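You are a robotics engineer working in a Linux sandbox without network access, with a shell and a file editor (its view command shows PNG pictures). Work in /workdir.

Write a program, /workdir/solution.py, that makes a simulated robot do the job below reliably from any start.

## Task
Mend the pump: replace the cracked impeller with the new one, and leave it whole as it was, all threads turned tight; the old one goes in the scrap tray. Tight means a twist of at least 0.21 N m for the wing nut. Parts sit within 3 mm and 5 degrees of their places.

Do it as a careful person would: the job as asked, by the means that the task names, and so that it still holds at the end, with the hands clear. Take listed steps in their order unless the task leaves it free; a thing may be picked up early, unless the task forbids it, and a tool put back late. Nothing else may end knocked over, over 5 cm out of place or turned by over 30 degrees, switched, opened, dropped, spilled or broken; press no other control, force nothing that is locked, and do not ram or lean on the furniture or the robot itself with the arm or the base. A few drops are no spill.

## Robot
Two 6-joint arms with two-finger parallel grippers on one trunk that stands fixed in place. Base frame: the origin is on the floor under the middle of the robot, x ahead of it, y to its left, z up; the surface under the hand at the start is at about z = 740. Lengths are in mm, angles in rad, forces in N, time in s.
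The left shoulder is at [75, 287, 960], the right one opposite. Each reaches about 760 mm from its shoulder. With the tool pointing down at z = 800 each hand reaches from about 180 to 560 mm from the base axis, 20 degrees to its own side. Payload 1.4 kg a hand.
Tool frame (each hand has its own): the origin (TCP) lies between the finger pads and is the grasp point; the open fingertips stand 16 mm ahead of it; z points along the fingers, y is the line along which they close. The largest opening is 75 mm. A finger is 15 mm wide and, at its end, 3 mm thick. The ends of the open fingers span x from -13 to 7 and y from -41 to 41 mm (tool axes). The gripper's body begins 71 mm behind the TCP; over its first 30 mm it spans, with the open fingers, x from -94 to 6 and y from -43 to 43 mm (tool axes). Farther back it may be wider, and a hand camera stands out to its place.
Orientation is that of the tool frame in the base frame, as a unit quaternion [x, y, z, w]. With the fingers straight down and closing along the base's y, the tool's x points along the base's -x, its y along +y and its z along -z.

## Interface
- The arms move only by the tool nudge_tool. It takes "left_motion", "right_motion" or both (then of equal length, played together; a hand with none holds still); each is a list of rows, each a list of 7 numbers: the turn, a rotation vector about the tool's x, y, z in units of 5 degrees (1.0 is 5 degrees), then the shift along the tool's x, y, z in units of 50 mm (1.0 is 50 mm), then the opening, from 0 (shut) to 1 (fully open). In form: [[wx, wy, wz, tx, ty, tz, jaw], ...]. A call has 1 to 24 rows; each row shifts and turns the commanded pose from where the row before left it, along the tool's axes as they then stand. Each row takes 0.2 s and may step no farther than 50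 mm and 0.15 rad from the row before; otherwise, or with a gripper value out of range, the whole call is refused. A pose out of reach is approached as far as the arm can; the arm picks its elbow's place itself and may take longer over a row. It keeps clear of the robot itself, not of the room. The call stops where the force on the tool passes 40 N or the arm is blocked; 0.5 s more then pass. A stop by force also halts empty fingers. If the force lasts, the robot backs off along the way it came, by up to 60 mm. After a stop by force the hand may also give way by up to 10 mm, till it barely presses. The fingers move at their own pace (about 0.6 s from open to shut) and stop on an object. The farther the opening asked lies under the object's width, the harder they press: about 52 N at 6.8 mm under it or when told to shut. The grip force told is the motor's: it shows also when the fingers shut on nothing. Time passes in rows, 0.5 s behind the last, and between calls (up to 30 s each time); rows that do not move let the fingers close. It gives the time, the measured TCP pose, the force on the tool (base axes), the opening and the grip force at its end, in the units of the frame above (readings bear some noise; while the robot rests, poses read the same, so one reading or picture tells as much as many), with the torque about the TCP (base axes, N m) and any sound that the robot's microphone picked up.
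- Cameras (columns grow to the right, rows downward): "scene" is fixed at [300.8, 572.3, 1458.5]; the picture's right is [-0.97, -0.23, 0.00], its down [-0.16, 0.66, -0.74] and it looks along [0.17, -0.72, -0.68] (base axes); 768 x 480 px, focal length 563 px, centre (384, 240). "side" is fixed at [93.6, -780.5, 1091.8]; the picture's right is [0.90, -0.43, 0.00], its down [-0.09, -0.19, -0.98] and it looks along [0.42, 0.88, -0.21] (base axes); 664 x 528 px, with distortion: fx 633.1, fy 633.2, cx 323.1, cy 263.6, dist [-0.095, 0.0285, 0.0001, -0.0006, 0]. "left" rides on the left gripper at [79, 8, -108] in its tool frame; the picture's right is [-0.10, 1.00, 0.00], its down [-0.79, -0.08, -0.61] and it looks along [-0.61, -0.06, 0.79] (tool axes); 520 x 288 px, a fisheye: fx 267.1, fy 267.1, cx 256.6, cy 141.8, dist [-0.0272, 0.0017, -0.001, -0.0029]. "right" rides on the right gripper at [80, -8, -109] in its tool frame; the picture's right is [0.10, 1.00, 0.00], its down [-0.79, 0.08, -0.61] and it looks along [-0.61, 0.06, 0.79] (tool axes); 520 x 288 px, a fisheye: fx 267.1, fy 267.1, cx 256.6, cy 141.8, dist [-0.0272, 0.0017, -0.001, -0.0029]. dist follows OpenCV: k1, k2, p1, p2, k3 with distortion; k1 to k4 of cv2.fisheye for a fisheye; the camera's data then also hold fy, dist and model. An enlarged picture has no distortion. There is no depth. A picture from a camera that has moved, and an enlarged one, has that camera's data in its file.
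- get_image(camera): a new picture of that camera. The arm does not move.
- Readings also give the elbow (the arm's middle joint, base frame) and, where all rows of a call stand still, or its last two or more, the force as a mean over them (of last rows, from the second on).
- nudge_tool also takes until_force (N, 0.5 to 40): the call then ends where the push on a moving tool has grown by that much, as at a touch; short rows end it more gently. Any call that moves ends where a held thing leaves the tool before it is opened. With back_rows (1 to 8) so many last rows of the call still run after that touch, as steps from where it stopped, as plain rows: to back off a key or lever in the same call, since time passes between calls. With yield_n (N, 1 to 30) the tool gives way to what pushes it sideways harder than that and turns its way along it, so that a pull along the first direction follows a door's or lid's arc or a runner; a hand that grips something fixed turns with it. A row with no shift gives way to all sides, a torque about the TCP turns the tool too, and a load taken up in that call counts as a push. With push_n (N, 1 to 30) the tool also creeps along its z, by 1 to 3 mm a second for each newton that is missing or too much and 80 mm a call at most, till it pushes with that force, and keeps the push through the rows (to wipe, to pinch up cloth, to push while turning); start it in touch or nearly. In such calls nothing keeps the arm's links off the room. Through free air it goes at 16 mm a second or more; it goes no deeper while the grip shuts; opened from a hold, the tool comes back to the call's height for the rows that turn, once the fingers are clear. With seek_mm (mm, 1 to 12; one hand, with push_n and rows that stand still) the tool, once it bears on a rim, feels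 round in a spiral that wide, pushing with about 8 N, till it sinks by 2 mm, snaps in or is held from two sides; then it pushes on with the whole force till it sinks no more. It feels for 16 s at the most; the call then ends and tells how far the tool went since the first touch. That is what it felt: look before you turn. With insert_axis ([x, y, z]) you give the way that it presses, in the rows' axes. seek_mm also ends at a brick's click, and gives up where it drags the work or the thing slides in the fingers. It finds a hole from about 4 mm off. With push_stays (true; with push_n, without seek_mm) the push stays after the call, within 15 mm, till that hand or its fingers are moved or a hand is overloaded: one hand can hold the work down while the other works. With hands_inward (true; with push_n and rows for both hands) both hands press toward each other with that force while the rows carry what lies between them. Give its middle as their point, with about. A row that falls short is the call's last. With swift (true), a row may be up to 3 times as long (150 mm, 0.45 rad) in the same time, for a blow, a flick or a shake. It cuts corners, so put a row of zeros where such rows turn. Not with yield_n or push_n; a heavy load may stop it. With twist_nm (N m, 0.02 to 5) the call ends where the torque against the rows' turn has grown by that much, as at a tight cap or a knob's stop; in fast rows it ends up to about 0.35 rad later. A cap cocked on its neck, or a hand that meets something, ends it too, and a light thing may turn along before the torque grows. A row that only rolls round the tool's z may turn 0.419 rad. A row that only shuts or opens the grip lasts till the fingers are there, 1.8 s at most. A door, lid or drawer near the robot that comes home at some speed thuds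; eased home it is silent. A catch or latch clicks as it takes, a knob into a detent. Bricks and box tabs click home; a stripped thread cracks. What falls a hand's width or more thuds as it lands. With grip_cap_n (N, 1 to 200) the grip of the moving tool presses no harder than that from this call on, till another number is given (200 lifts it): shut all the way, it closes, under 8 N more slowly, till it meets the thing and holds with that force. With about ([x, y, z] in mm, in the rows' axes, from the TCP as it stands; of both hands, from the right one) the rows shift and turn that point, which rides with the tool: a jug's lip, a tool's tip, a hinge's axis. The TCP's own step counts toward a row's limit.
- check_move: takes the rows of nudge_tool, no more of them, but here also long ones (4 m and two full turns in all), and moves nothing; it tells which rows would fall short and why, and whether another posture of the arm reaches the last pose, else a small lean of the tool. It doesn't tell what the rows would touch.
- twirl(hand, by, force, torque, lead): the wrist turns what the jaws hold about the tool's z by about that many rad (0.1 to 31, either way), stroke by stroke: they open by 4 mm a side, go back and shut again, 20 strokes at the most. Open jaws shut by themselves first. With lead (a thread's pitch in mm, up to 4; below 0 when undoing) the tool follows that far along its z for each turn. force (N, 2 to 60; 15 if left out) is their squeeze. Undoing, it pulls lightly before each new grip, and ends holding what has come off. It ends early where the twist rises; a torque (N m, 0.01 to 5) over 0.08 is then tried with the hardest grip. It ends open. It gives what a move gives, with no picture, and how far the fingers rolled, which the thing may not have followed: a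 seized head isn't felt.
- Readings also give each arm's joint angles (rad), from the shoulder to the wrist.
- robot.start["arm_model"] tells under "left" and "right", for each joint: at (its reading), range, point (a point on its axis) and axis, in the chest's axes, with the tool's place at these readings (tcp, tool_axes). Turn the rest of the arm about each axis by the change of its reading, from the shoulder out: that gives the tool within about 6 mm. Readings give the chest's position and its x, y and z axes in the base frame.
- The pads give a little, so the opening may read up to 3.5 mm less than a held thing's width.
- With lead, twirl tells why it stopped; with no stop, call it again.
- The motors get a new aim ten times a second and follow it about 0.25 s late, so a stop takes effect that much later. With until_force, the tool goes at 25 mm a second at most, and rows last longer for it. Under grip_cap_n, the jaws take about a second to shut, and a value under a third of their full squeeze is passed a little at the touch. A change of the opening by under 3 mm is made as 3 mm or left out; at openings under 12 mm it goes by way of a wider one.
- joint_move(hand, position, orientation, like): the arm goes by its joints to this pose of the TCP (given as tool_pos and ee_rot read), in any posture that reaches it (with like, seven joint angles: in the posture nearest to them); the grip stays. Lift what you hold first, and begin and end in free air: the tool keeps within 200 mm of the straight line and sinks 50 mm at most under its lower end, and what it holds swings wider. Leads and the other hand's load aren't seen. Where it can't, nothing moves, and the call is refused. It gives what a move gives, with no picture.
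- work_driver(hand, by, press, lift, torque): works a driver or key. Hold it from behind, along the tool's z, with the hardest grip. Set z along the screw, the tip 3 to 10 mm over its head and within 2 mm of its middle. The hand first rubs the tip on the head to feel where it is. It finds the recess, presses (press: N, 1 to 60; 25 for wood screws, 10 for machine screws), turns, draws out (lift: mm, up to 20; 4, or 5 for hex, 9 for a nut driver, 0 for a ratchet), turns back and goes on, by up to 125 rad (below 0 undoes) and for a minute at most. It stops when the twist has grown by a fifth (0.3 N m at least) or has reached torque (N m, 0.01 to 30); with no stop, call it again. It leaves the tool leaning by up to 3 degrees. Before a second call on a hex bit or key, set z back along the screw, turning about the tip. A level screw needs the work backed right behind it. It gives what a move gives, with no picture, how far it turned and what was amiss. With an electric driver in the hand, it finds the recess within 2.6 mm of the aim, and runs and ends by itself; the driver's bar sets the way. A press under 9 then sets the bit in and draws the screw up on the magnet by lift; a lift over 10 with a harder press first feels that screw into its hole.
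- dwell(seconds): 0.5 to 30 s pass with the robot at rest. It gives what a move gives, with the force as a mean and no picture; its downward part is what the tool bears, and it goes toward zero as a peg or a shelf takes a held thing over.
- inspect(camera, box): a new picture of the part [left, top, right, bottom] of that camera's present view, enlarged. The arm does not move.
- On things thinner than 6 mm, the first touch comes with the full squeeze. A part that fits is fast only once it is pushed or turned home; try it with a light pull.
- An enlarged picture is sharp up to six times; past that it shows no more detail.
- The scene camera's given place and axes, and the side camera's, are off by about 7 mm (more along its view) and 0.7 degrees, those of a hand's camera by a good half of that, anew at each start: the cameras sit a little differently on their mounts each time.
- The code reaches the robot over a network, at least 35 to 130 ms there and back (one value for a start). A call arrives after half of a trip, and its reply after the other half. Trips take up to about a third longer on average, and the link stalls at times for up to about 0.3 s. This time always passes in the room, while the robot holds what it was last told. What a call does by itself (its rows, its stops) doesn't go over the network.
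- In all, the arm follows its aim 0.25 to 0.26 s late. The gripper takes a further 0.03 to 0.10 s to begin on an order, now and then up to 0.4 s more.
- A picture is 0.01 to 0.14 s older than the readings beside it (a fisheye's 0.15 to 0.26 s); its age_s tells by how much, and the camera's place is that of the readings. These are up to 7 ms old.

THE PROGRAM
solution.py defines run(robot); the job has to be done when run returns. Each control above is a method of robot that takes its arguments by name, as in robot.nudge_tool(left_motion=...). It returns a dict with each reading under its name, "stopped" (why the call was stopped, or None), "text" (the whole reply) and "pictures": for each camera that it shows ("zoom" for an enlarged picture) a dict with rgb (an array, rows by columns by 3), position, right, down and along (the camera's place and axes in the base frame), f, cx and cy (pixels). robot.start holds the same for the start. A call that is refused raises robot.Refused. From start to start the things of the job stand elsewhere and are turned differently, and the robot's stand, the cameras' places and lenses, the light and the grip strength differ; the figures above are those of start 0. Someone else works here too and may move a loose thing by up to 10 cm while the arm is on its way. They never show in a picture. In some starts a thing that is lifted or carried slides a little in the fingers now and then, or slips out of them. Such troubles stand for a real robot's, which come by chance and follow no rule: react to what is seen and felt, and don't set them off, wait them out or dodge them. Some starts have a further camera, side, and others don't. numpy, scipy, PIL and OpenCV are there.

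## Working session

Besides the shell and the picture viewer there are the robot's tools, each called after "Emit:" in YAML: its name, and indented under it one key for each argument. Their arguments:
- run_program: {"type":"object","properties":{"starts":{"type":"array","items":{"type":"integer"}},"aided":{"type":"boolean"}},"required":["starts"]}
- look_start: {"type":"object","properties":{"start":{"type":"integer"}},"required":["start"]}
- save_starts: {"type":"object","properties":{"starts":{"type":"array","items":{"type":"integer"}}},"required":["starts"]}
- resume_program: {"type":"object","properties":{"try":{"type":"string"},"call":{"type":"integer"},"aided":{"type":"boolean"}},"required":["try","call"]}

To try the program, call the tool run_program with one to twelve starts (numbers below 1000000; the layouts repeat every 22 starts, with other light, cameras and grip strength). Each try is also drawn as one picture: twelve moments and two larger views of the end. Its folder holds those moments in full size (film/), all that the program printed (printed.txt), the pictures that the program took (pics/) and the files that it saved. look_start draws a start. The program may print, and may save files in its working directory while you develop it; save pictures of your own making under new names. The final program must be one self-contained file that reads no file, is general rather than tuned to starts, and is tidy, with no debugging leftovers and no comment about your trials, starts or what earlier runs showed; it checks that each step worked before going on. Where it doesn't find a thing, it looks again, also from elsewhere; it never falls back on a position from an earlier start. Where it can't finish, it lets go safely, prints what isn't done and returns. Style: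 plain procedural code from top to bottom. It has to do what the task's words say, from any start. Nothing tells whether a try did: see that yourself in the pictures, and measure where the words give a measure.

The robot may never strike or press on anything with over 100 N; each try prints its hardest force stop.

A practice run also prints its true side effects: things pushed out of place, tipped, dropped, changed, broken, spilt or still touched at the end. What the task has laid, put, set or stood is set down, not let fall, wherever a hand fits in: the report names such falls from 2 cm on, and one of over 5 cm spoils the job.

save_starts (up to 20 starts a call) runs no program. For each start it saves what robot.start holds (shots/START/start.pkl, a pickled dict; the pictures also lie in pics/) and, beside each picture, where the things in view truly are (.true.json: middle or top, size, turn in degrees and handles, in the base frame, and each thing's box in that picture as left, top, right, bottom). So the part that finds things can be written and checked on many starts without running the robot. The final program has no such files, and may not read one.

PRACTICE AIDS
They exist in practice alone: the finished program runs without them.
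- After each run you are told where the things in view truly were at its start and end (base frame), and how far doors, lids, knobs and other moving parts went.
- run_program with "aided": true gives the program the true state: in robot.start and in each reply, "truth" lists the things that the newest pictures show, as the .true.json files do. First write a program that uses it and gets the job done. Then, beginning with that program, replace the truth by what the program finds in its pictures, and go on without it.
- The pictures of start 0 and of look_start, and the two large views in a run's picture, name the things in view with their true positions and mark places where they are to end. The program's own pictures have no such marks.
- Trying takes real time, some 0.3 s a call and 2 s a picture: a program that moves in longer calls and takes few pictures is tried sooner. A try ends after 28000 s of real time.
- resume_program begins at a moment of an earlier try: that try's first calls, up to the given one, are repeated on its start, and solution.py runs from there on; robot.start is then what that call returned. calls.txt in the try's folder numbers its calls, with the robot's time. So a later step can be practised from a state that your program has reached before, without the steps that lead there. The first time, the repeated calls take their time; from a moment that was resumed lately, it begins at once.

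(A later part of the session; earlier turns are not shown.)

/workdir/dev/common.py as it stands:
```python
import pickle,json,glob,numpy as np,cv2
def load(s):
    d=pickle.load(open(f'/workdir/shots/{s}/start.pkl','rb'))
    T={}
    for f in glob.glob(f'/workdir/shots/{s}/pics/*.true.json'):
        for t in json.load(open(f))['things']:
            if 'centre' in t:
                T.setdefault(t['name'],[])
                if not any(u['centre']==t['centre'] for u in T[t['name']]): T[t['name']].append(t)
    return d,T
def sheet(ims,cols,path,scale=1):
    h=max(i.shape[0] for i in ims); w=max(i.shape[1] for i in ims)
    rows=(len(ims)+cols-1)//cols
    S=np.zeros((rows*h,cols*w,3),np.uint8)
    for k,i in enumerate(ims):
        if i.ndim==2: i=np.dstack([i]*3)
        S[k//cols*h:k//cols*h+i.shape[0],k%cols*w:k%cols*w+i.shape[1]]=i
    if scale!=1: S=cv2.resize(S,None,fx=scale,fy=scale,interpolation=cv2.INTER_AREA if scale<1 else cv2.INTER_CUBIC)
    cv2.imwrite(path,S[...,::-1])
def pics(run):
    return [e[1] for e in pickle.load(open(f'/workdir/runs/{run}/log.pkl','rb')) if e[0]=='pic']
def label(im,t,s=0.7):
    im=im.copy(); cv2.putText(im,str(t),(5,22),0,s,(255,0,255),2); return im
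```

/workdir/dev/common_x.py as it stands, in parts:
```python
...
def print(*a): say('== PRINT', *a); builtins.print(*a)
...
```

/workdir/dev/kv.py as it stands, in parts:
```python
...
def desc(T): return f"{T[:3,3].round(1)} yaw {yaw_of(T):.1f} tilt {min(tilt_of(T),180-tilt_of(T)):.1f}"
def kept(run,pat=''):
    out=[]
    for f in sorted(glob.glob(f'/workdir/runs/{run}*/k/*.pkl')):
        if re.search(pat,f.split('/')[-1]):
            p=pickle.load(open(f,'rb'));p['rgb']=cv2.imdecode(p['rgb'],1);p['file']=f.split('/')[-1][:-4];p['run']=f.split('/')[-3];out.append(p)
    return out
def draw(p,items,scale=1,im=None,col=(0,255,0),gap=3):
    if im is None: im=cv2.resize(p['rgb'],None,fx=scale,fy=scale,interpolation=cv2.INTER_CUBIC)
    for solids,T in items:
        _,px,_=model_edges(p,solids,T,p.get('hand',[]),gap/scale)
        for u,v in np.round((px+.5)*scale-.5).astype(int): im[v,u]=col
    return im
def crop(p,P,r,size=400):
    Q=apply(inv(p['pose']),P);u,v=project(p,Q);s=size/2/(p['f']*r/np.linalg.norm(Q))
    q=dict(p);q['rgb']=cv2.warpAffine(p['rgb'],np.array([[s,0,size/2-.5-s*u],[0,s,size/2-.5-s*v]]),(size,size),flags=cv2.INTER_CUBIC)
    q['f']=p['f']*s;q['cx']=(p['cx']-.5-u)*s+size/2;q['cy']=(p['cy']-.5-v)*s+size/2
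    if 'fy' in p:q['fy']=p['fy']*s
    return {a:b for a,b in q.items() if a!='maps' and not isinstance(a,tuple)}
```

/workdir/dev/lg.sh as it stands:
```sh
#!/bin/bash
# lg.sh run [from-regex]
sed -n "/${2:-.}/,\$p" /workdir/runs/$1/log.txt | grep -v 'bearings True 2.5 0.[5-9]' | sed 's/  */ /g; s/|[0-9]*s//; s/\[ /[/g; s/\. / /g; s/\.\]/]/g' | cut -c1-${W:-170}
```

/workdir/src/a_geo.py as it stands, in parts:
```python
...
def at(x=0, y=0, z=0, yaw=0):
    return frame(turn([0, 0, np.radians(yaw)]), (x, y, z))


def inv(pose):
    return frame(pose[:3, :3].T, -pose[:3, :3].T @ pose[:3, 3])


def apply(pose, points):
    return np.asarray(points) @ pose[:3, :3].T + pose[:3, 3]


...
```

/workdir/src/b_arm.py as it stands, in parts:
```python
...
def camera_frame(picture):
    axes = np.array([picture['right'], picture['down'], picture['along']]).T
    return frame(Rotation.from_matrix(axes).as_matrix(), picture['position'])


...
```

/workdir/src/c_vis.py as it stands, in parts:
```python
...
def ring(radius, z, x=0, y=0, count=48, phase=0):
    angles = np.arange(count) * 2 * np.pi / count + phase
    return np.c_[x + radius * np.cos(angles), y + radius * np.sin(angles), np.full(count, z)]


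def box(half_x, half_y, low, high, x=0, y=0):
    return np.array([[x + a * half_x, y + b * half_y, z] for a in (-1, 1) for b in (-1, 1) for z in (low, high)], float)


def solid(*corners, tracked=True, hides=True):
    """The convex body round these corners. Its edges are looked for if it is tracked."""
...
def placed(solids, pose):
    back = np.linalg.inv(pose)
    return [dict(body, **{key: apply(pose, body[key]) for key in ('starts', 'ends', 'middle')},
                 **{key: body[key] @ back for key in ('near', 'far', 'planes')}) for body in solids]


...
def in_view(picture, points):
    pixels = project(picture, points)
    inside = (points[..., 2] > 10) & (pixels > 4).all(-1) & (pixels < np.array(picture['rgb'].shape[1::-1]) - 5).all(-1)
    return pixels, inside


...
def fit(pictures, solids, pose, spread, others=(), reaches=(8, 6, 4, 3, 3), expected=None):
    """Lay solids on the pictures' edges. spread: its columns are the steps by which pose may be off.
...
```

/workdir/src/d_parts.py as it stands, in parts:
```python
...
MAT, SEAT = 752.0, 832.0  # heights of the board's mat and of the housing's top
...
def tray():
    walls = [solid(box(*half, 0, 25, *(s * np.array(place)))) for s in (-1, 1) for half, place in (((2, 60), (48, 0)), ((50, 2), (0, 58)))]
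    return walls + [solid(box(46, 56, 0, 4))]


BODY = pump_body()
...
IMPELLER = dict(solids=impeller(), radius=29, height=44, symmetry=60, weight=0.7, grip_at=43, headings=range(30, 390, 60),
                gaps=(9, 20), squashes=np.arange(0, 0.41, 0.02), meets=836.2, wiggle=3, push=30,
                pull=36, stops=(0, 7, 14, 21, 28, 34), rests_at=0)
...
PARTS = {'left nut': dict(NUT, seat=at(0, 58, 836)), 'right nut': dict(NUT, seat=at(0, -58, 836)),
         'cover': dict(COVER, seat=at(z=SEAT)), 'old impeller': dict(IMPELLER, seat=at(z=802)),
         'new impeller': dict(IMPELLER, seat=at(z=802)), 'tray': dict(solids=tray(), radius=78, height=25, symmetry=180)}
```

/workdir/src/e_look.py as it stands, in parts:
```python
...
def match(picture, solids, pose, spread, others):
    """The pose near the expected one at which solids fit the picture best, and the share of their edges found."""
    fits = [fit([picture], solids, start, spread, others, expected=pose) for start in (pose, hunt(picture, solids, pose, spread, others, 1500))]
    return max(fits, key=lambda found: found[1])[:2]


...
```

```bash
cd /workdir; W=260 dev/lg.sh 025_start15 '== done take_off cover' | head -60; sed -n '305,318p' runs/025_start15/calls.txt | cut -c1-250
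```

```text
#295 == done take_off cover t None
#295 checkpoint 295
#295 way old impeller right [-3.2 -1.9 49.2] yaw 30.0 tilt 15.0
#297 travel right [-3.3 -1.1 906.8] yaw 29.9 tilt 15.0 err [-0 0.8 0.6] 32.2
#299 spot old impeller True 1 0.77 [-0.1 -0.1 802.3] yaw -0.0 tilt 0.1 [-0.1 -0.1 0.3 0.1 -0 -0 ] ('true', (array([0., 0., 824]), -90.0, 0, [802.0, 846.0]))
#302 spot old impeller True 1 0.79 [-0.2 -0.1 802.3] yaw -0.1 tilt 0.1 [-0.1 -0.1 0.1 0 -0 -0 ] ('true', (array([0., 0., 824]), -90.0, 0, [802.0, 846.0]))
#305 pinch old impeller [-3.1 -1.7 853.3] yaw 29.9 tilt 15.3 F [-1.01 -0.99 0 ] T [-0 -0.03 -0.03] gap 16.6 55.2
#306 bear -2 [-0.2 -0.1 802.9] yaw -0.1 tilt 0.1 F [-3 -1 -6] 16.8
#307 bear -5 [-0.2 0.4 803.4] yaw 0.0 tilt 0.1 F [-1 -0 -8] 16.8
#308 bear -8 [-0 0.3 805.5] yaw -0.1 tilt 0.1 F [-3 -1 -11] 16.8
#309 bear -11 [0.7 -0.6 805.9] yaw -0.2 tilt 0.1 F [1 -0 -12] 16.8
#310 bear -14 [0.9 -0.4 813.3] yaw -0.2 tilt 0.4 F [-4 -3 -13] 16.8
#311 bear -14 [0.8 0.3 819.3] yaw -0.0 tilt 0.2 F [3 0 -12] 16.8
#312 bear -14 [0.9 0.4 827.9] yaw -0.0 tilt 0.4 F [3 1 -11] 16.8
#313 bear -12 [11.5 6.7 854.7] yaw 0.1 tilt 3.6 F [-2 -1 -4] 16.8
#314 nudge_tool right 14 t 429.9 [488.7, -187.4, 916.9] F [-1.0, -0.4, -0.8] T [0.04, -0.11, -0.04] gap 0.0 39.7 ['stopped in row 6 (right hand): the held thing left the tool; the commanded pose is now the measured one']
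#314 !! play the old impeller slipped out of the fingers
#314 [31.4 -87.5 919.1] yaw 30.0 tilt 19.2 F [-1.01 -0.39 -0.8 ] T [0.04 -0.11 -0.04] gap 0.0 39.7
#314 == PRINT the old impeller slipped out of the fingers; trying again
#314 == free hands
#317 travel right [-194.5 -274.4 989.1] yaw -0.8 tilt 0.2 err [0.3 0.2 -0.9] 0.0
#319 travel left [-101.3 104.9 964.3] yaw -45.9 tilt 19.6 err [-0.7 1.2 -0.7] 75.0
#320 recognise r 95 [0 0] 0.65 [-0.7 -1.3 751.8] yaw 0.0 tilt 0.3
#320 recognise r 95 [-100 -138] 0.26 [10.6 -137.1 748.1] yaw 127.0 tilt 1.1
#321 bearings True 8 0.7 [-1.65 -0.11 2.03 -0.23 -0.17 -0.1 ]
#323 travel left [-100.7 103.4 963.2] yaw -45.9 tilt 19.9 err [-0.1 -0.4 -1.8] 75.0
#324 bearings True 4 0.69 [0.13 -1.7 -2.12 0.1 -0.18 0.08]
#326 travel left [-94.2 249.4 967.6] yaw -26.9 tilt 16.5 err [1.1 -0.6 2.6] 75.0
#327 bearings True 4 0.59 [0.72 -1.84 -1.98 -1.04 -0.03 -0.21]
#329 travel left [-185.8 464.6 990.2] yaw -0.7 tilt 0.2 err [-0.8 -0.8 0.2] 75.0
#331 travel right [-99.4 -52 962.7] yaw 27.1 tilt 15.4 err [-1.5 -1.9 -2.3] 75.0
#332 recognise r 95 [0 0] 0.62 [-3.3 -0.7 753.1] yaw 0.5 tilt 0.2
#332 recognise r 95 [20 11] 0.74 [1 0 751.5] yaw 0.1 tilt 0.5
#333 bearings True 8 0.59 [-1.42 -0.48 0.13 0.52 -1.86 0.07]
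#335 travel right [-97.9 -51.1 964.6] yaw 27.2 tilt 15.7 err [-0 -1 -0.4] 75.0
#336 bearings True 4 0.75 [-0.02 0.18 0.68 -0.04 -0.21 0.09]
#338 travel right [-113.3 -200.4 966.3] yaw -0.0 tilt 16.1 err [-0.6 0 1.3] 75.0
#339 bearings True 4 0.59 [1.73 -0.31 -1.34 0.08 0.27 0.12]
#339 == survey [('tray', '[75.1 -230.4 747 ] yaw 0.1 tilt 0.1', ('true', (array([70., -230., 764]), -90.0, 0, [752.0, 777.0]))), ('new impeller', '[-35.8 133.6 750.1] yaw 51.2 tilt 0.4', ('true', (array([-36., 134., 774]), 81.0, 0, [752.0, 796.0])))]
#339 checkpoint s339
#341 travel right [-34.2 -223 963 ] yaw -3.3 tilt 16.2 err [0.5 0.7 -2 ] 75.0
#342 bearings True 4 0.64 [0.36 -0.14 -2.26 0.28 0.26 0.3 ]
#343 recognise r 78 [77 -228] 0.47 [71.1 -231.3 750.6] yaw -180.0 tilt 0.7
#345 travel right [-69.2 -112.9 964.8] yaw 15.5 tilt 16.1 err [-0.5 0.3 -0.2] 75.0
#346 bearings True 4 0.72 [0.33 -0.12 -0.26 0.13 -0.06 0.14]
#347 recognise r 29 [-71 103] 0.11 [-62.8 122.3 752.6] yaw -9.4 tilt 0.8
#348 recognise r 29 [-97 217] 0.02 [-85.7 200.2 749.5] yaw -0.8 tilt 0.7
#350 recognise r 29 [0 0] 0.17 [-1.6 -1.7 793.9] yaw -1.6 tilt 1.9
#352 travel right [-174.5 -120.7 966.1] yaw 20.0 tilt 16.3 err [1.4 1.3 1.1] 75.0
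#353 bearings True 4 0.56 [1.72 -0.22 -0.19 -0.29 -1.16 -0.2 ]
#354 recognise r 29 [94 -57] 0.12 [111.1 -29.2 754.9] yaw 21.8 tilt 0.5
#355 recognise r 29 [-68 94] 0.13 [-47.6 120.3 750.4] yaw 38.6 tilt 0.8
#356 recognise r 29 [32 -162] 0.16 [58.6 -162.7 755.6] yaw -4.1 tilt 0.2
#357 recognise r 29 [35 91] 0.13 [55.2 90 753.5] yaw 10.0 tilt 1.7
#359 travel right [5.5 -112.1 963.9] yaw 12.7 tilt 18.1 err [-0.6 -0.1 -1.1] 75.0
#360 bearings True 4 0.76 [1.33 -1.13 -0.21 0.08 0.02 0.12]
#361 recognise r 29 [83 -53] 0.06 [44.6 -49.4 751.2] yaw 35.2 tilt 1.0
#362 recognise r 29 [89 -161] 0.1 [98.7 -178.2 748.1] yaw 19.0 tilt 0.8
#363 recognise r 29 [-62 100] 0.23 [-38 132.2 754.8] yaw 13.6 tilt 0.8
#364 recognise r 29 [-93 217] 0.02 [-80.9 190.7 754.1] yaw -4.8 tilt 0.7
305 416.0 s nudge_tool
306 417.4 s nudge_tool
307 418.9 s nudge_tool
308 420.3 s nudge_tool
309 421.7 s nudge_tool
310 423.4 s nudge_tool
311 424.9 s nudge_tool
312 426.3 s nudge_tool
313 427.9 s nudge_tool
314 429.9 s nudge_tool
315 433.8 s nudge_tool
316 434.7 s joint_move
317 436.0 s nudge_tool
318 440.3 s nudge_tool
```

```bash
cd /workdir; W=230 dev/lg.sh 025_start14 '== done take_off cover' | head -70
```

```text
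#326 == done take_off cover t None
#326 checkpoint 326
#326 way old impeller right [-4.9 -2.8 47.6] yaw 30.0 tilt 35.0
#328 travel left [-257.2 293 987.7] yaw 2.6 tilt 0.3 err [0.7 -0.1 -2.3] 45.2
#330 travel right [-3.6 -1.8 903.7] yaw 29.9 tilt 35.2 err [1.3 1.1 -0.9] 32.4
#332 spot old impeller True 1 0.69 [-0.1 -0.1 802 ] yaw -0.1 tilt 0.1 [-0.1 -0.1 -0 -0 -0.1 -0.1] ('true', (array([0., 0., 824]), -90.0, 0, [802.0, 846.0]))
#335 spot old impeller True 1 0.54 [0 -0 801.8] yaw 0.5 tilt 0.1 [0.1 0.1 -0.2 -0.1 0 0.6] ('true', (array([0., 0., 824]), -90.0, 0, [802.0, 846.0]))
#338 pinch old impeller [-5.3 -3.5 849.6] yaw 30.3 tilt 35.2 F [0.08 0.5 0.7 ] T [-0.06 0.01 -0.06] gap 16.8 52.6
#339 bear -2 [0.9 -0.4 802.5] yaw 0.5 tilt 0.4 F [-2 -2 -6] 16.8
#340 bear -5 [1.1 -0.1 804.2] yaw 0.5 tilt 0.2 F [4 5 -7] 16.8
#341 bear -8 [1.8 -0.6 804.6] yaw 0.4 tilt 0.1 F [3 3 -10] 16.8
#342 bear -11 [2.3 -0.5 806 ] yaw 0.4 tilt 0.1 F [5 5 -14] 16.8
#343 bear -14 [2.7 -0.7 816.9] yaw 0.1 tilt 0.1 F [9 11 -13] 16.8
#344 bear -12 [1.9 -0.7 818.5] yaw 0.3 tilt 0.3 F [5 7 -12] 16.8
#345 bear -15 [1.8 -0.2 829.2] yaw 0.2 tilt 0.1 F [5 6 -12] 16.8
#346 bear -13 [19 16.5 899.7] yaw 0.6 tilt 8.1 F [1 2 -1] 16.8
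#348 travel right [62.4 -234.9 860.8] yaw 31.2 tilt 33.8 err [-2.2 -2.4 -5.2] 16.8
#350 bearings False 2.5 0.45 [0.26 1.99 4.18 0.36 0.42 0.45]
#350 spot tray False 1 0.41 [74.6 -224.9 752.8] yaw -0.5 tilt 0.9 [4.6 4.7 -1.5 -0.5 -0.3 -1.9] ('true', (array([70., -230., 764]), -90.0, 0, [752.0, 777.0]))
#350 == PRINT the tray is not where it was; trying again
#350 == free hands
#350 parking (None,) [-75 -255 752] yaw -9.7 tilt 0.0
#352 travel right [-81.5 -256 830.9] yaw 20.3 tilt 34.9 err [-0.6 1.2 1.1] 16.8
#354 bearings False 2.5 0.45 [4.49 2.78 -1.79 0.42 -0.18 -0.19]
#354 examine True 0.0 16.8 22 0.56 [-75.3 -254 783.6] yaw -10.0 tilt 0.2 [0.2 0.2 0.7 0 -0.2 -0.5] ('true', (array([-78., -254., 806]), -100.0, 1, [784.0, 828.0]))
#355 carry err [-2.4 -0.9 -1.1] trim [3 -0.3 1.9]
#356 bear 0 [-76.5 -255.8 751.2] yaw -9.4 tilt 0.3 F [-2 -0 5] 16.8
#359 let go [-81.2 -258.2 839.3] yaw 21.0 tilt 35.5 F [-1.7 0.03 -1.2 ] T [0.02 -0.06 -0.04] gap 32.0 0.0
#361 spot old impeller True 1 0.66 [-81.8 -258.3 753 ] yaw -9.3 tilt 0.6 [-5.3 -2.6 1.5 0.5 0.3 -0 ] ('true', (array([-79., -255., 774]), -99.0, 0, [752.0, 796.0]))
#366 travel right [-225.2 -445.3 990.2] yaw 2.4 tilt 0.1 err [0.6 0.9 0.2] 44.9
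#368 travel left [-103 47.6 963.7] yaw -25.2 tilt 15.6 err [-3.6 0.6 -1.3] 74.9
#369 recognise r 95 [0 0] 0.74 [1.2 0.9 750.5] yaw 0.0 tilt 0.4
#369 recognise r 95 [-10 -31] 0.74 [1.3 0.9 750.6] yaw 0.1 tilt 0.2
#369 recognise r 95 [-79 -232] 0.18 [-140.4 -243.7 744.7] yaw 34.1 tilt 0.8
#370 bearings True 8 0.76 [0.06 1.8 1.18 -0.01 0.27 0.05]
#372 travel left [-99.5 46.5 964.5] yaw -25.2 tilt 16.1 err [0 -0.5 -0.5] 74.9
#373 bearings True 4 0.73 [0.96 -1.92 -2.45 0.03 0.19 -0.17]
#375 travel left [-117.4 203.4 967.7] yaw -1.9 tilt 16.3 err [1.2 -0 2.7] 74.9
#376 bearings True 4 0.69 [1.11 -0.63 -0.42 0.11 0.21 -0.13]
#378 travel left [-257 292.6 990.7] yaw 2.5 tilt 0.6 err [0.9 -0.5 0.7] 74.9
#380 travel right [-122.5 -111.7 965 ] yaw 42.0 tilt 22.6 err [1 -0.7 0 ] 74.9
#381 recognise r 95 [0 0] 0.48 [-1.3 -1.5 752.5] yaw -0.2 tilt 1.2
#381 recognise r 95 [-25 18] 0.49 [-1 -0.9 751.8] yaw -0.0 tilt 1.1
#382 bearings False 8 0.45 [-0.78 0.32 0.53 -1.22 1 0.04]
#384 travel right [-178 -85 966] yaw 50.6 tilt 16.1 err [2.1 -0.2 1 ] 74.9
#385 recognise r 95 [0 0] 0.52 [-0.5 -3.4 751.7] yaw 0.1 tilt 0.6
#385 recognise r 95 [-31 -39] 0.55 [-0.5 -3.3 751.9] yaw 0.3 tilt 0.4
#385 recognise r 95 [-31 196] 0.24 [-30.4 274.2 748.3] yaw 55.6 tilt 1.1
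#385 recognise r 95 [27 -169] 0.2 [71.6 -212.4 756.2] yaw -11.2 tilt 1.0
#386 bearings True 8 0.61 [-0.65 -2.1 -0.61 -0.06 0.04 -0.02]
#388 travel right [-124.3 -111 962.5] yaw 42.2 tilt 22.3 err [-0.7 0 -2.5] 74.9
#389 bearings True 4 0.47 [0.05 0.4 1.73 -0.72 0.76 -0.35]
#391 travel right [-93.5 -242.2 964.4] yaw 22.9 tilt 16.1 err [-0.9 0.5 -0.6] 74.9
#392 bearings True 4 0.49 [-1.26 -1.77 2.84 -1.01 0.74 -0.12]
#392 == survey [('tray', '[70 -229.6 754.2] yaw 1.4 tilt 0.4', ('true', (array([70., -230., 764]), -90.0, 0, [752.0, 777.0]))), ('new impeller', '[-16.3 194.5 755.2] yaw 33.9 tilt 0.2', ('true', (array([-14., 191., 774]), -116.0, 
#392 checkpoint s392
#394 travel right [-36.4 -263.7 966.9] yaw 17.4 tilt 16.4 err [0.8 -0.6 1.9] 74.9
#395 bearings True 4 0.53 [-1.93 0.7 1.8 -0.7 0.8 0.18]
#396 recognise r 78 [77 -227] 0.47 [71.5 -231.4 751.8] yaw 0.4 tilt 0.7
#398 travel right [-184.4 -295.8 965.4] yaw 20.1 tilt 16.2 err [0.7 0.3 0.4] 74.9
#399 bearings True 4 0.51 [-0.1 -0.74 -2.03 -0.2 0.12 0.08]
#400 recognise r 29 [-80 -257] 0.7 [-81.8 -256.7 752.9] yaw 51.1 tilt 0.6
#400 way old impeller right [-4.9 2.8 47.6] yaw -30.0 tilt 35.0
#402 travel right [-86.4 -257.8 857.5] yaw 20.9 tilt 35.2 err [0.5 1.3 2 ] 32.4
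#404 bearings True 2.5 0.48 [2.16 5.86 -1.27 0.22 -0.03 -0.09]
#404 spot old impeller True 1 0.62 [-83.5 -260.4 753.6] yaw 50.5 tilt 0.4 [-1.6 -3.7 0.8 -0.3 0.1 -0.6] ('true', (array([-79., -255., 774]), -99.0, 0, [752.0, 796.0]))
#407 spot old impeller True 1 0.65 [-85 -260.5 754.5] yaw 50.7 tilt 0.4 [-1.5 -0.1 0.8 -0.1 0 0.2] ('true', (array([-79., -255., 774]), -99.0, 0, [752.0, 796.0]))
#410 pinch old impeller [-91 -263.5 801.1] yaw 20.6 tilt 34.6 F [-0.04 0.9 -0.1 ] T [0.04 -0.06 -0.02] gap 14.4 52.1
#412 travel right [63.6 -235.2 862.4] yaw 30.2 tilt 34.6 err [-2.2 0.2 -0 ] 14.4
#414 spot tray False 1 0.4 [72.2 -236.1 752.4] yaw 0.5 tilt 0.5 [0.8 -4.7 0.7 -0.1 -0.4 0.1] ('true', (array([70., -230., 764]), -90.0, 0, [752.0, 777.0]))
```

```bash
cd /workdir/dev; cat > v4.py <<'E'
from kv import *
P=kept('025_start15','034[36]_|035[03]_|0317_')
print([(p['file'],p['rgb'].shape) for p in P])
Q=kept('025_start14','0350_|0396_')
ims=[cv2.resize(p['rgb'],None,fx=1.5,fy=1.5,interpolation=cv2.INTER_CUBIC) for p in P if p['file'] in('0346_w','0353_w')]
for p in Q:
    print(p['file'],p['rgb'].shape)
    T=at(70,-230,MAT)
    pose,share,_=fit([p],tray(),p['place'].get('tray',T),np.diag([5,5,3,.02,.02,.05]),[])
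    print(share,desc(pose))
    im=draw(p,[(tray(),pose)],1.0)
    ims.append(im)
sheet(ims,2,'/tmp/a.png')
E
python3 v4.py
```

```text
[('0343_z', (520, 520, 3)), ('0346_w', (288, 520, 3)), ('0350_z', (520, 520, 3)), ('0353_w', (288, 520, 3))]
0350_z (520, 520, 3)
0.2323569013825024 [  69.3 -227.7  754. ] yaw 2.1 tilt 0.7
0396_z (520, 520, 3)
0.4905801272484313 [  71.4 -231.6  751.8] yaw 0.7 tilt 0.8
```

View /tmp/a.png

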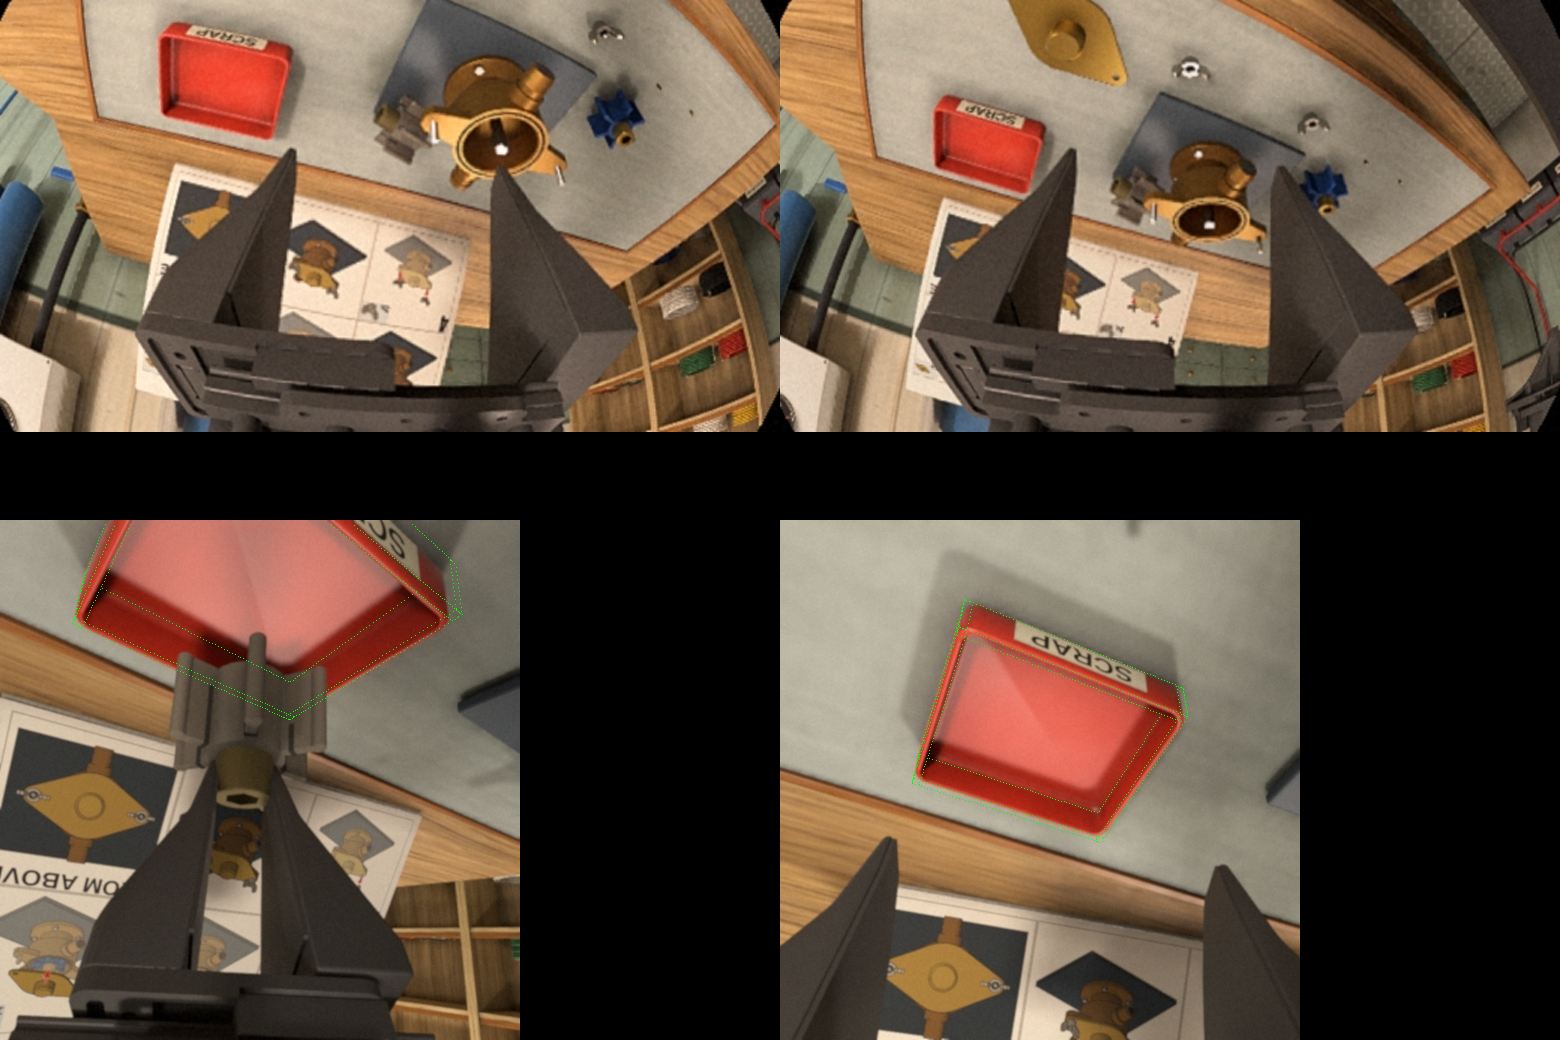

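```bash
cd /workdir/dev; cat > v5.py <<'E'
from kv import *
def rounded(hx,hy,r,z): return np.vstack([ring(r,z,a*(hx-r),b*(hy-r),12) for a in(-1,1) for b in(-1,1)])
def tray2(r=4,w=2.2,hx=50,hy=60,hb=0):
    walls=[solid(box(*half,0,25,*(s*np.array(place))),tracked=False) for s in(-1,1) for half,place in(((1,56),(48.5,0)),((46,1),(0,58.5)))]
    return walls+[solid(rounded(hx-hb,hy-hb,r,0),rounded(hx,hy,r,25),hides=False),solid(rounded(hx-w,hy-w,max(r-w,1),24.9),rounded(hx-w,hy-w,max(r-w,1),25),hides=False)]
Q=[]
for run,pat in (('025_start14','0350_|0396_|0414_z'),('025_start1/','0317_|0328_'),('025_start15','0343_'),('025_start3','03[23]._z')):
    for p in kept(run.rstrip('/')+('' if run[-1]!='/' else ''),pat):
        if run=='025_start1/' and p['run']!='025_start1': continue
        if p['file'].endswith('z'): Q.append(p)
def oth(p):
    o=list(BODY)
    if p['holds']: o+=placed(PARTS[p['holds']]['solids'],p['pose']@inv(p['mount'])@p['grasp'])
    if 'old impeller' in p['place']: o+=placed(IMPELLER['solids'],p['place']['old impeller'])
    return o
S=np.diag([3,3,1.5,.01,.01,.1])
R=[]
for p in Q:
    pose,sh=match(p,tray(),at(70,-230,MAT),S,oth(p))
    if sh>.3: R.append((p,pose,sh))
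print([round(r[2],2) for r in R])
for kw in (dict(),dict(r=6),dict(r=8),dict(w=3),dict(w=1.6),dict(w=4),dict(hb=1.5),dict(hx=49,hy=59),dict(hx=49.5,hy=60),dict(hx=50,hy=59.5)):
    f=[fit([p],tray2(**kw),pose,S,oth(p)) for p,pose,_ in R]
    print(kw,np.array([x[1] for x in f]),np.mean([x[0][2,3] for x in f]).round(1))
p,pose,_=R[1];pose=fit([p],tray2(),pose,S,oth(p))[0]
q=crop(p,apply(pose,[0,0,12]),95,900)
sheet([draw(q,[(tray2(),pose)],gap=6)],1,'/tmp/a.png')
E
python3 v5.py
```

```text
[np.float64(0.4), np.float64(0.47), np.float64(0.41), np.float64(0.49), np.float64(0.49), np.float64(0.47), np.float64(0.51), np.float64(0.53), np.float64(0.48), np.float64(0.56)]
{} [0.49 0.64 0.47 0.67 0.65 0.64 0.54 0.7  0.54 0.58] 752.3
{'r': 6} [0.49 0.65 0.49 0.71 0.64 0.66 0.55 0.7  0.54 0.58] 752.3
{'r': 8} [0.51 0.68 0.51 0.74 0.67 0.66 0.57 0.69 0.5  0.6 ] 752.3
{'w': 3} [0.45 0.64 0.41 0.47 0.41 0.65 0.45 0.53 0.67 0.53] 753.1
{'w': 1.6} [0.78 0.59 0.74 0.56 0.69 0.42 0.45 0.48 0.45 0.41] 752.4
{'w': 4} [0.36 0.44 0.36 0.54 0.45 0.46 0.63 0.52 0.66 0.65] 753.5
{'hb': 1.5} [0.49 0.57 0.47 0.77 0.61 0.61 0.6  0.69 0.59 0.52] 752.3
{'hx': 49, 'hy': 59} [0.4  0.66 0.41 0.67 0.62 0.57 0.61 0.72 0.48 0.6 ] 753.6
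{'hx': 49.5, 'hy': 60} [0.48 0.61 0.48 0.69 0.62 0.65 0.53 0.71 0.66 0.52] 753.1
{'hx': 50, 'hy': 59.5} [0.43 0.65 0.48 0.67 0.65 0.65 0.5  0.68 0.59 0.58] 752.7
```

View /tmp/a.png

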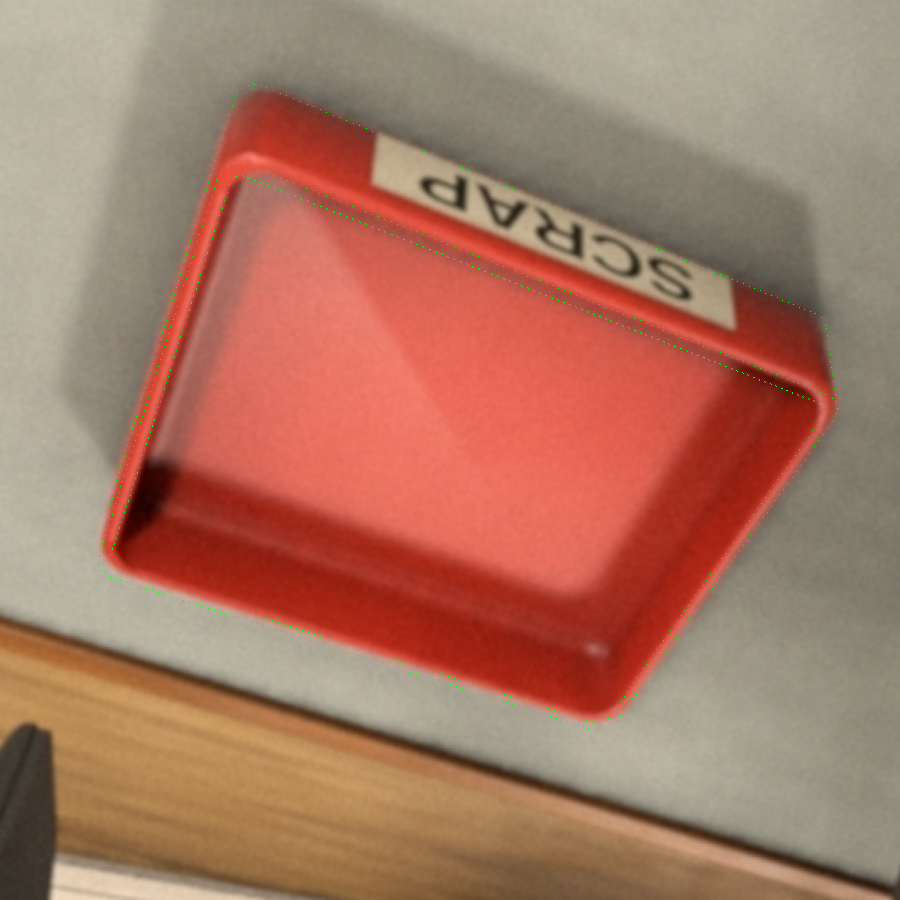

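```bash
cd /workdir/dev; cat >> v5.py <<'E'
print()
def tray3(r=7,hx=50,hy=60,hb=1,c=1.5):
    walls=[solid(box(*half,0,25,*(s*np.array(place))),tracked=False,hides=False) for s in(-1,1) for half,place in(((1,56),(48.5,0)),((46,1),(0,58.5)))]
    b=solid(rounded(hx-hb-c,hy-hb-c,r-c,0),rounded(hx-hb,hy-hb,r,c),rounded(hx,hy,r,25-c),rounded(hx-c,hy-c,r-c,25),hides=False)
    b['near']=b['near'].copy();b['far']=b['far'].copy()
    b['near']*=1e3;b['far']*=1e3
    keep=(b['near'][:,:3]*b['far'][:,:3]).sum(1)>0
    return [b]
for kw in (dict(),dict(r=5),dict(r=9),dict(hb=0),dict(hb=2),dict(hb=3),dict(c=.5),dict(hx=49.5),dict(hx=50.5),dict(hx=49.5,hy=59.5)):
    f=[fit([p],tray3(**kw),pose,S,oth(p)) for p,pose,_ in R]
    print(kw,np.array([x[1] for x in f]),np.mean([x[0][2,3] for x in f]).round(1))
E
python3 v5.py | tail -10
cat > v6.py <<'E'
from kv import *
from common import load
for s in range(26):
    d,T=load(s);o=[]
    for cam in ('scene','left','right'):
        p=d['pictures'][cam];C=camera_frame(p);rgb=cv2.GaussianBlur(p['rgb'].astype(np.float32),(0,0),1.5)+10
        r=[]
        for n,dz in (('new impeller',-5),('tray',-8),('pump body',None)):
            k=[k for k in T if n in k][0];c=np.array(T[k][0]['centre'],float)
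            c=c+[0,0,dz] if dz else c*[1,1,0]+[-100,0,752]
            px,ins=in_view(p,apply(inv(C),c))
            if ins:
                u,v=px.astype(int);w=np.log(rgb[v-4:v+5,u-4:u+5,0]/rgb[v-4:v+5,u-4:u+5,2]);r.append(np.median(w))
            else: r.append(np.nan)
        o.append(np.array(r))
    print(s,*o)
E
python3 v6.py
```

```text
{} [0.63 0.94 0.76 0.73 0.73 0.72 0.79 0.97 0.53 0.69] 752.9
{'r': 5} [0.67 0.87 0.73 0.67 0.71 0.73 0.82 0.99 0.53 0.67] 752.8
{'r': 9} [0.66 0.89 0.73 0.69 0.73 0.92 0.91 0.99 0.52 0.69] 753.0
{'hb': 0} [0.76 0.97 0.8  0.88 0.81 0.72 0.84 0.97 0.41 0.68] 752.5
{'hb': 2} [0.64 0.94 0.73 0.64 0.74 0.7  0.67 0.97 0.51 0.65] 753.1
{'hb': 3} [0.66 0.83 0.77 0.65 0.86 0.75 0.74 0.96 0.52 0.59] 753.2
{'c': 0.5} [0.72 0.7  0.74 0.7  0.78 0.68 0.87 0.98 0.76 0.68] 752.4
{'hx': 49.5} [0.65 0.99 0.72 0.77 0.72 0.49 0.86 0.96 0.55 0.58] 752.5
{'hx': 50.5} [0.65 0.91 0.74 0.81 0.79 0.96 0.84 0.97 0.39 0.67] 752.6
{'hx': 49.5, 'hy': 59.5} [0.61 0.87 0.65 0.77 0.79 0.69 0.8  0.97 0.78 0.64] 752.4
0 [-0.74  1.36  0.2 ] [0.22 1.24 0.15] [-0.49  0.49  0.16]
1 [-0.46  1.24  0.11] [-0.41  1.3   0.16] [-0.68  0.98  0.09]
2 [-0.12  1.28  0.2 ] [-0.4   1.27  0.08] [-0.34  1.3   0.07]
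3 [0.24 0.58 0.87] [-0.57  1.15  0.04] [0.21 1.1  0.03]
4 [-0.9   1.1   0.76] [0.19 1.37 0.21] [0.05 1.33 0.19]
5 [-0.95  1.07  0.09] [-0.66  1.11  0.12] [-0.09  0.33  0.21]
6 [0.45 0.74 0.49] [0.21 1.1  0.18] [0.26 1.29 0.28]
7 [-1.07  0.7   0.95] [-0.28  1.12  0.11] [-0.71  0.33  0.13]
8 [-0.47  0.55  0.93] [-0.18  1.34  0.1 ] [ 0.02  1.13 -0.02]
9 [0.05 1.04 0.09] [-0.47  1.25  0.13] [0.4  0.29 0.11]
10 [-0.86  0.61  0.1 ] [0.49 1.4  0.2 ] [0.08 1.32 0.12]
11 [-0.82  1.15  0.06] [-0.5   1.25  0.12] [-0.8   1.34  0.27]
12 [-0.47  1.31  0.02] [ 0.05  1.11 -0.02] [-0.94  1.25  0.07]
13 [-0.94  0.45  1.08] [-0.08  1.16  0.13] [0.02 0.24 0.07]
14 [-0.96  1.31  0.11] [-0.12  0.8   0.09] [-0.63  1.14  0.13]
15 [-0.93  0.52  0.43] [-0.43  1.    0.16] [0.09 1.38 0.2 ]
16 [-0.32  1.33  0.18] [-0.76  1.11  0.08] [0.27 0.67 0.25]
17 [0.4  1.28 0.14] [-0.32  1.27  0.14] [-0.16  1.29  0.12]
18 [0.18 0.85 0.48] [0.13 1.28 0.08] [-0.54  1.06  0.11]
19 [0.41 1.21 0.17] [-0.84  1.32  0.05] [-0.92  0.26  0.05]
20 [-0.95  1.2   0.12] [-0.06  1.18  0.1 ] [-0.21  0.3   0.15]
21 [-0.47  1.25  0.12] [-0.34  1.27  0.13] [-0.89  0.01 -0.04]
22 [-0.8   1.18  0.05] [0.14 1.25 0.08] [-0.17  0.26  0.09]
23 [-0.51  1.    1.21] [0.42 1.36 0.13] [-0.25  0.38  0.18]
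24 [-0.03  1.3   0.03] [-0.25  1.11  0.05] [-0.69  0.25  0.03]
25 [-1.08  0.5   0.78] [0.01 1.4  0.16] [0.59 1.33 0.08]
```

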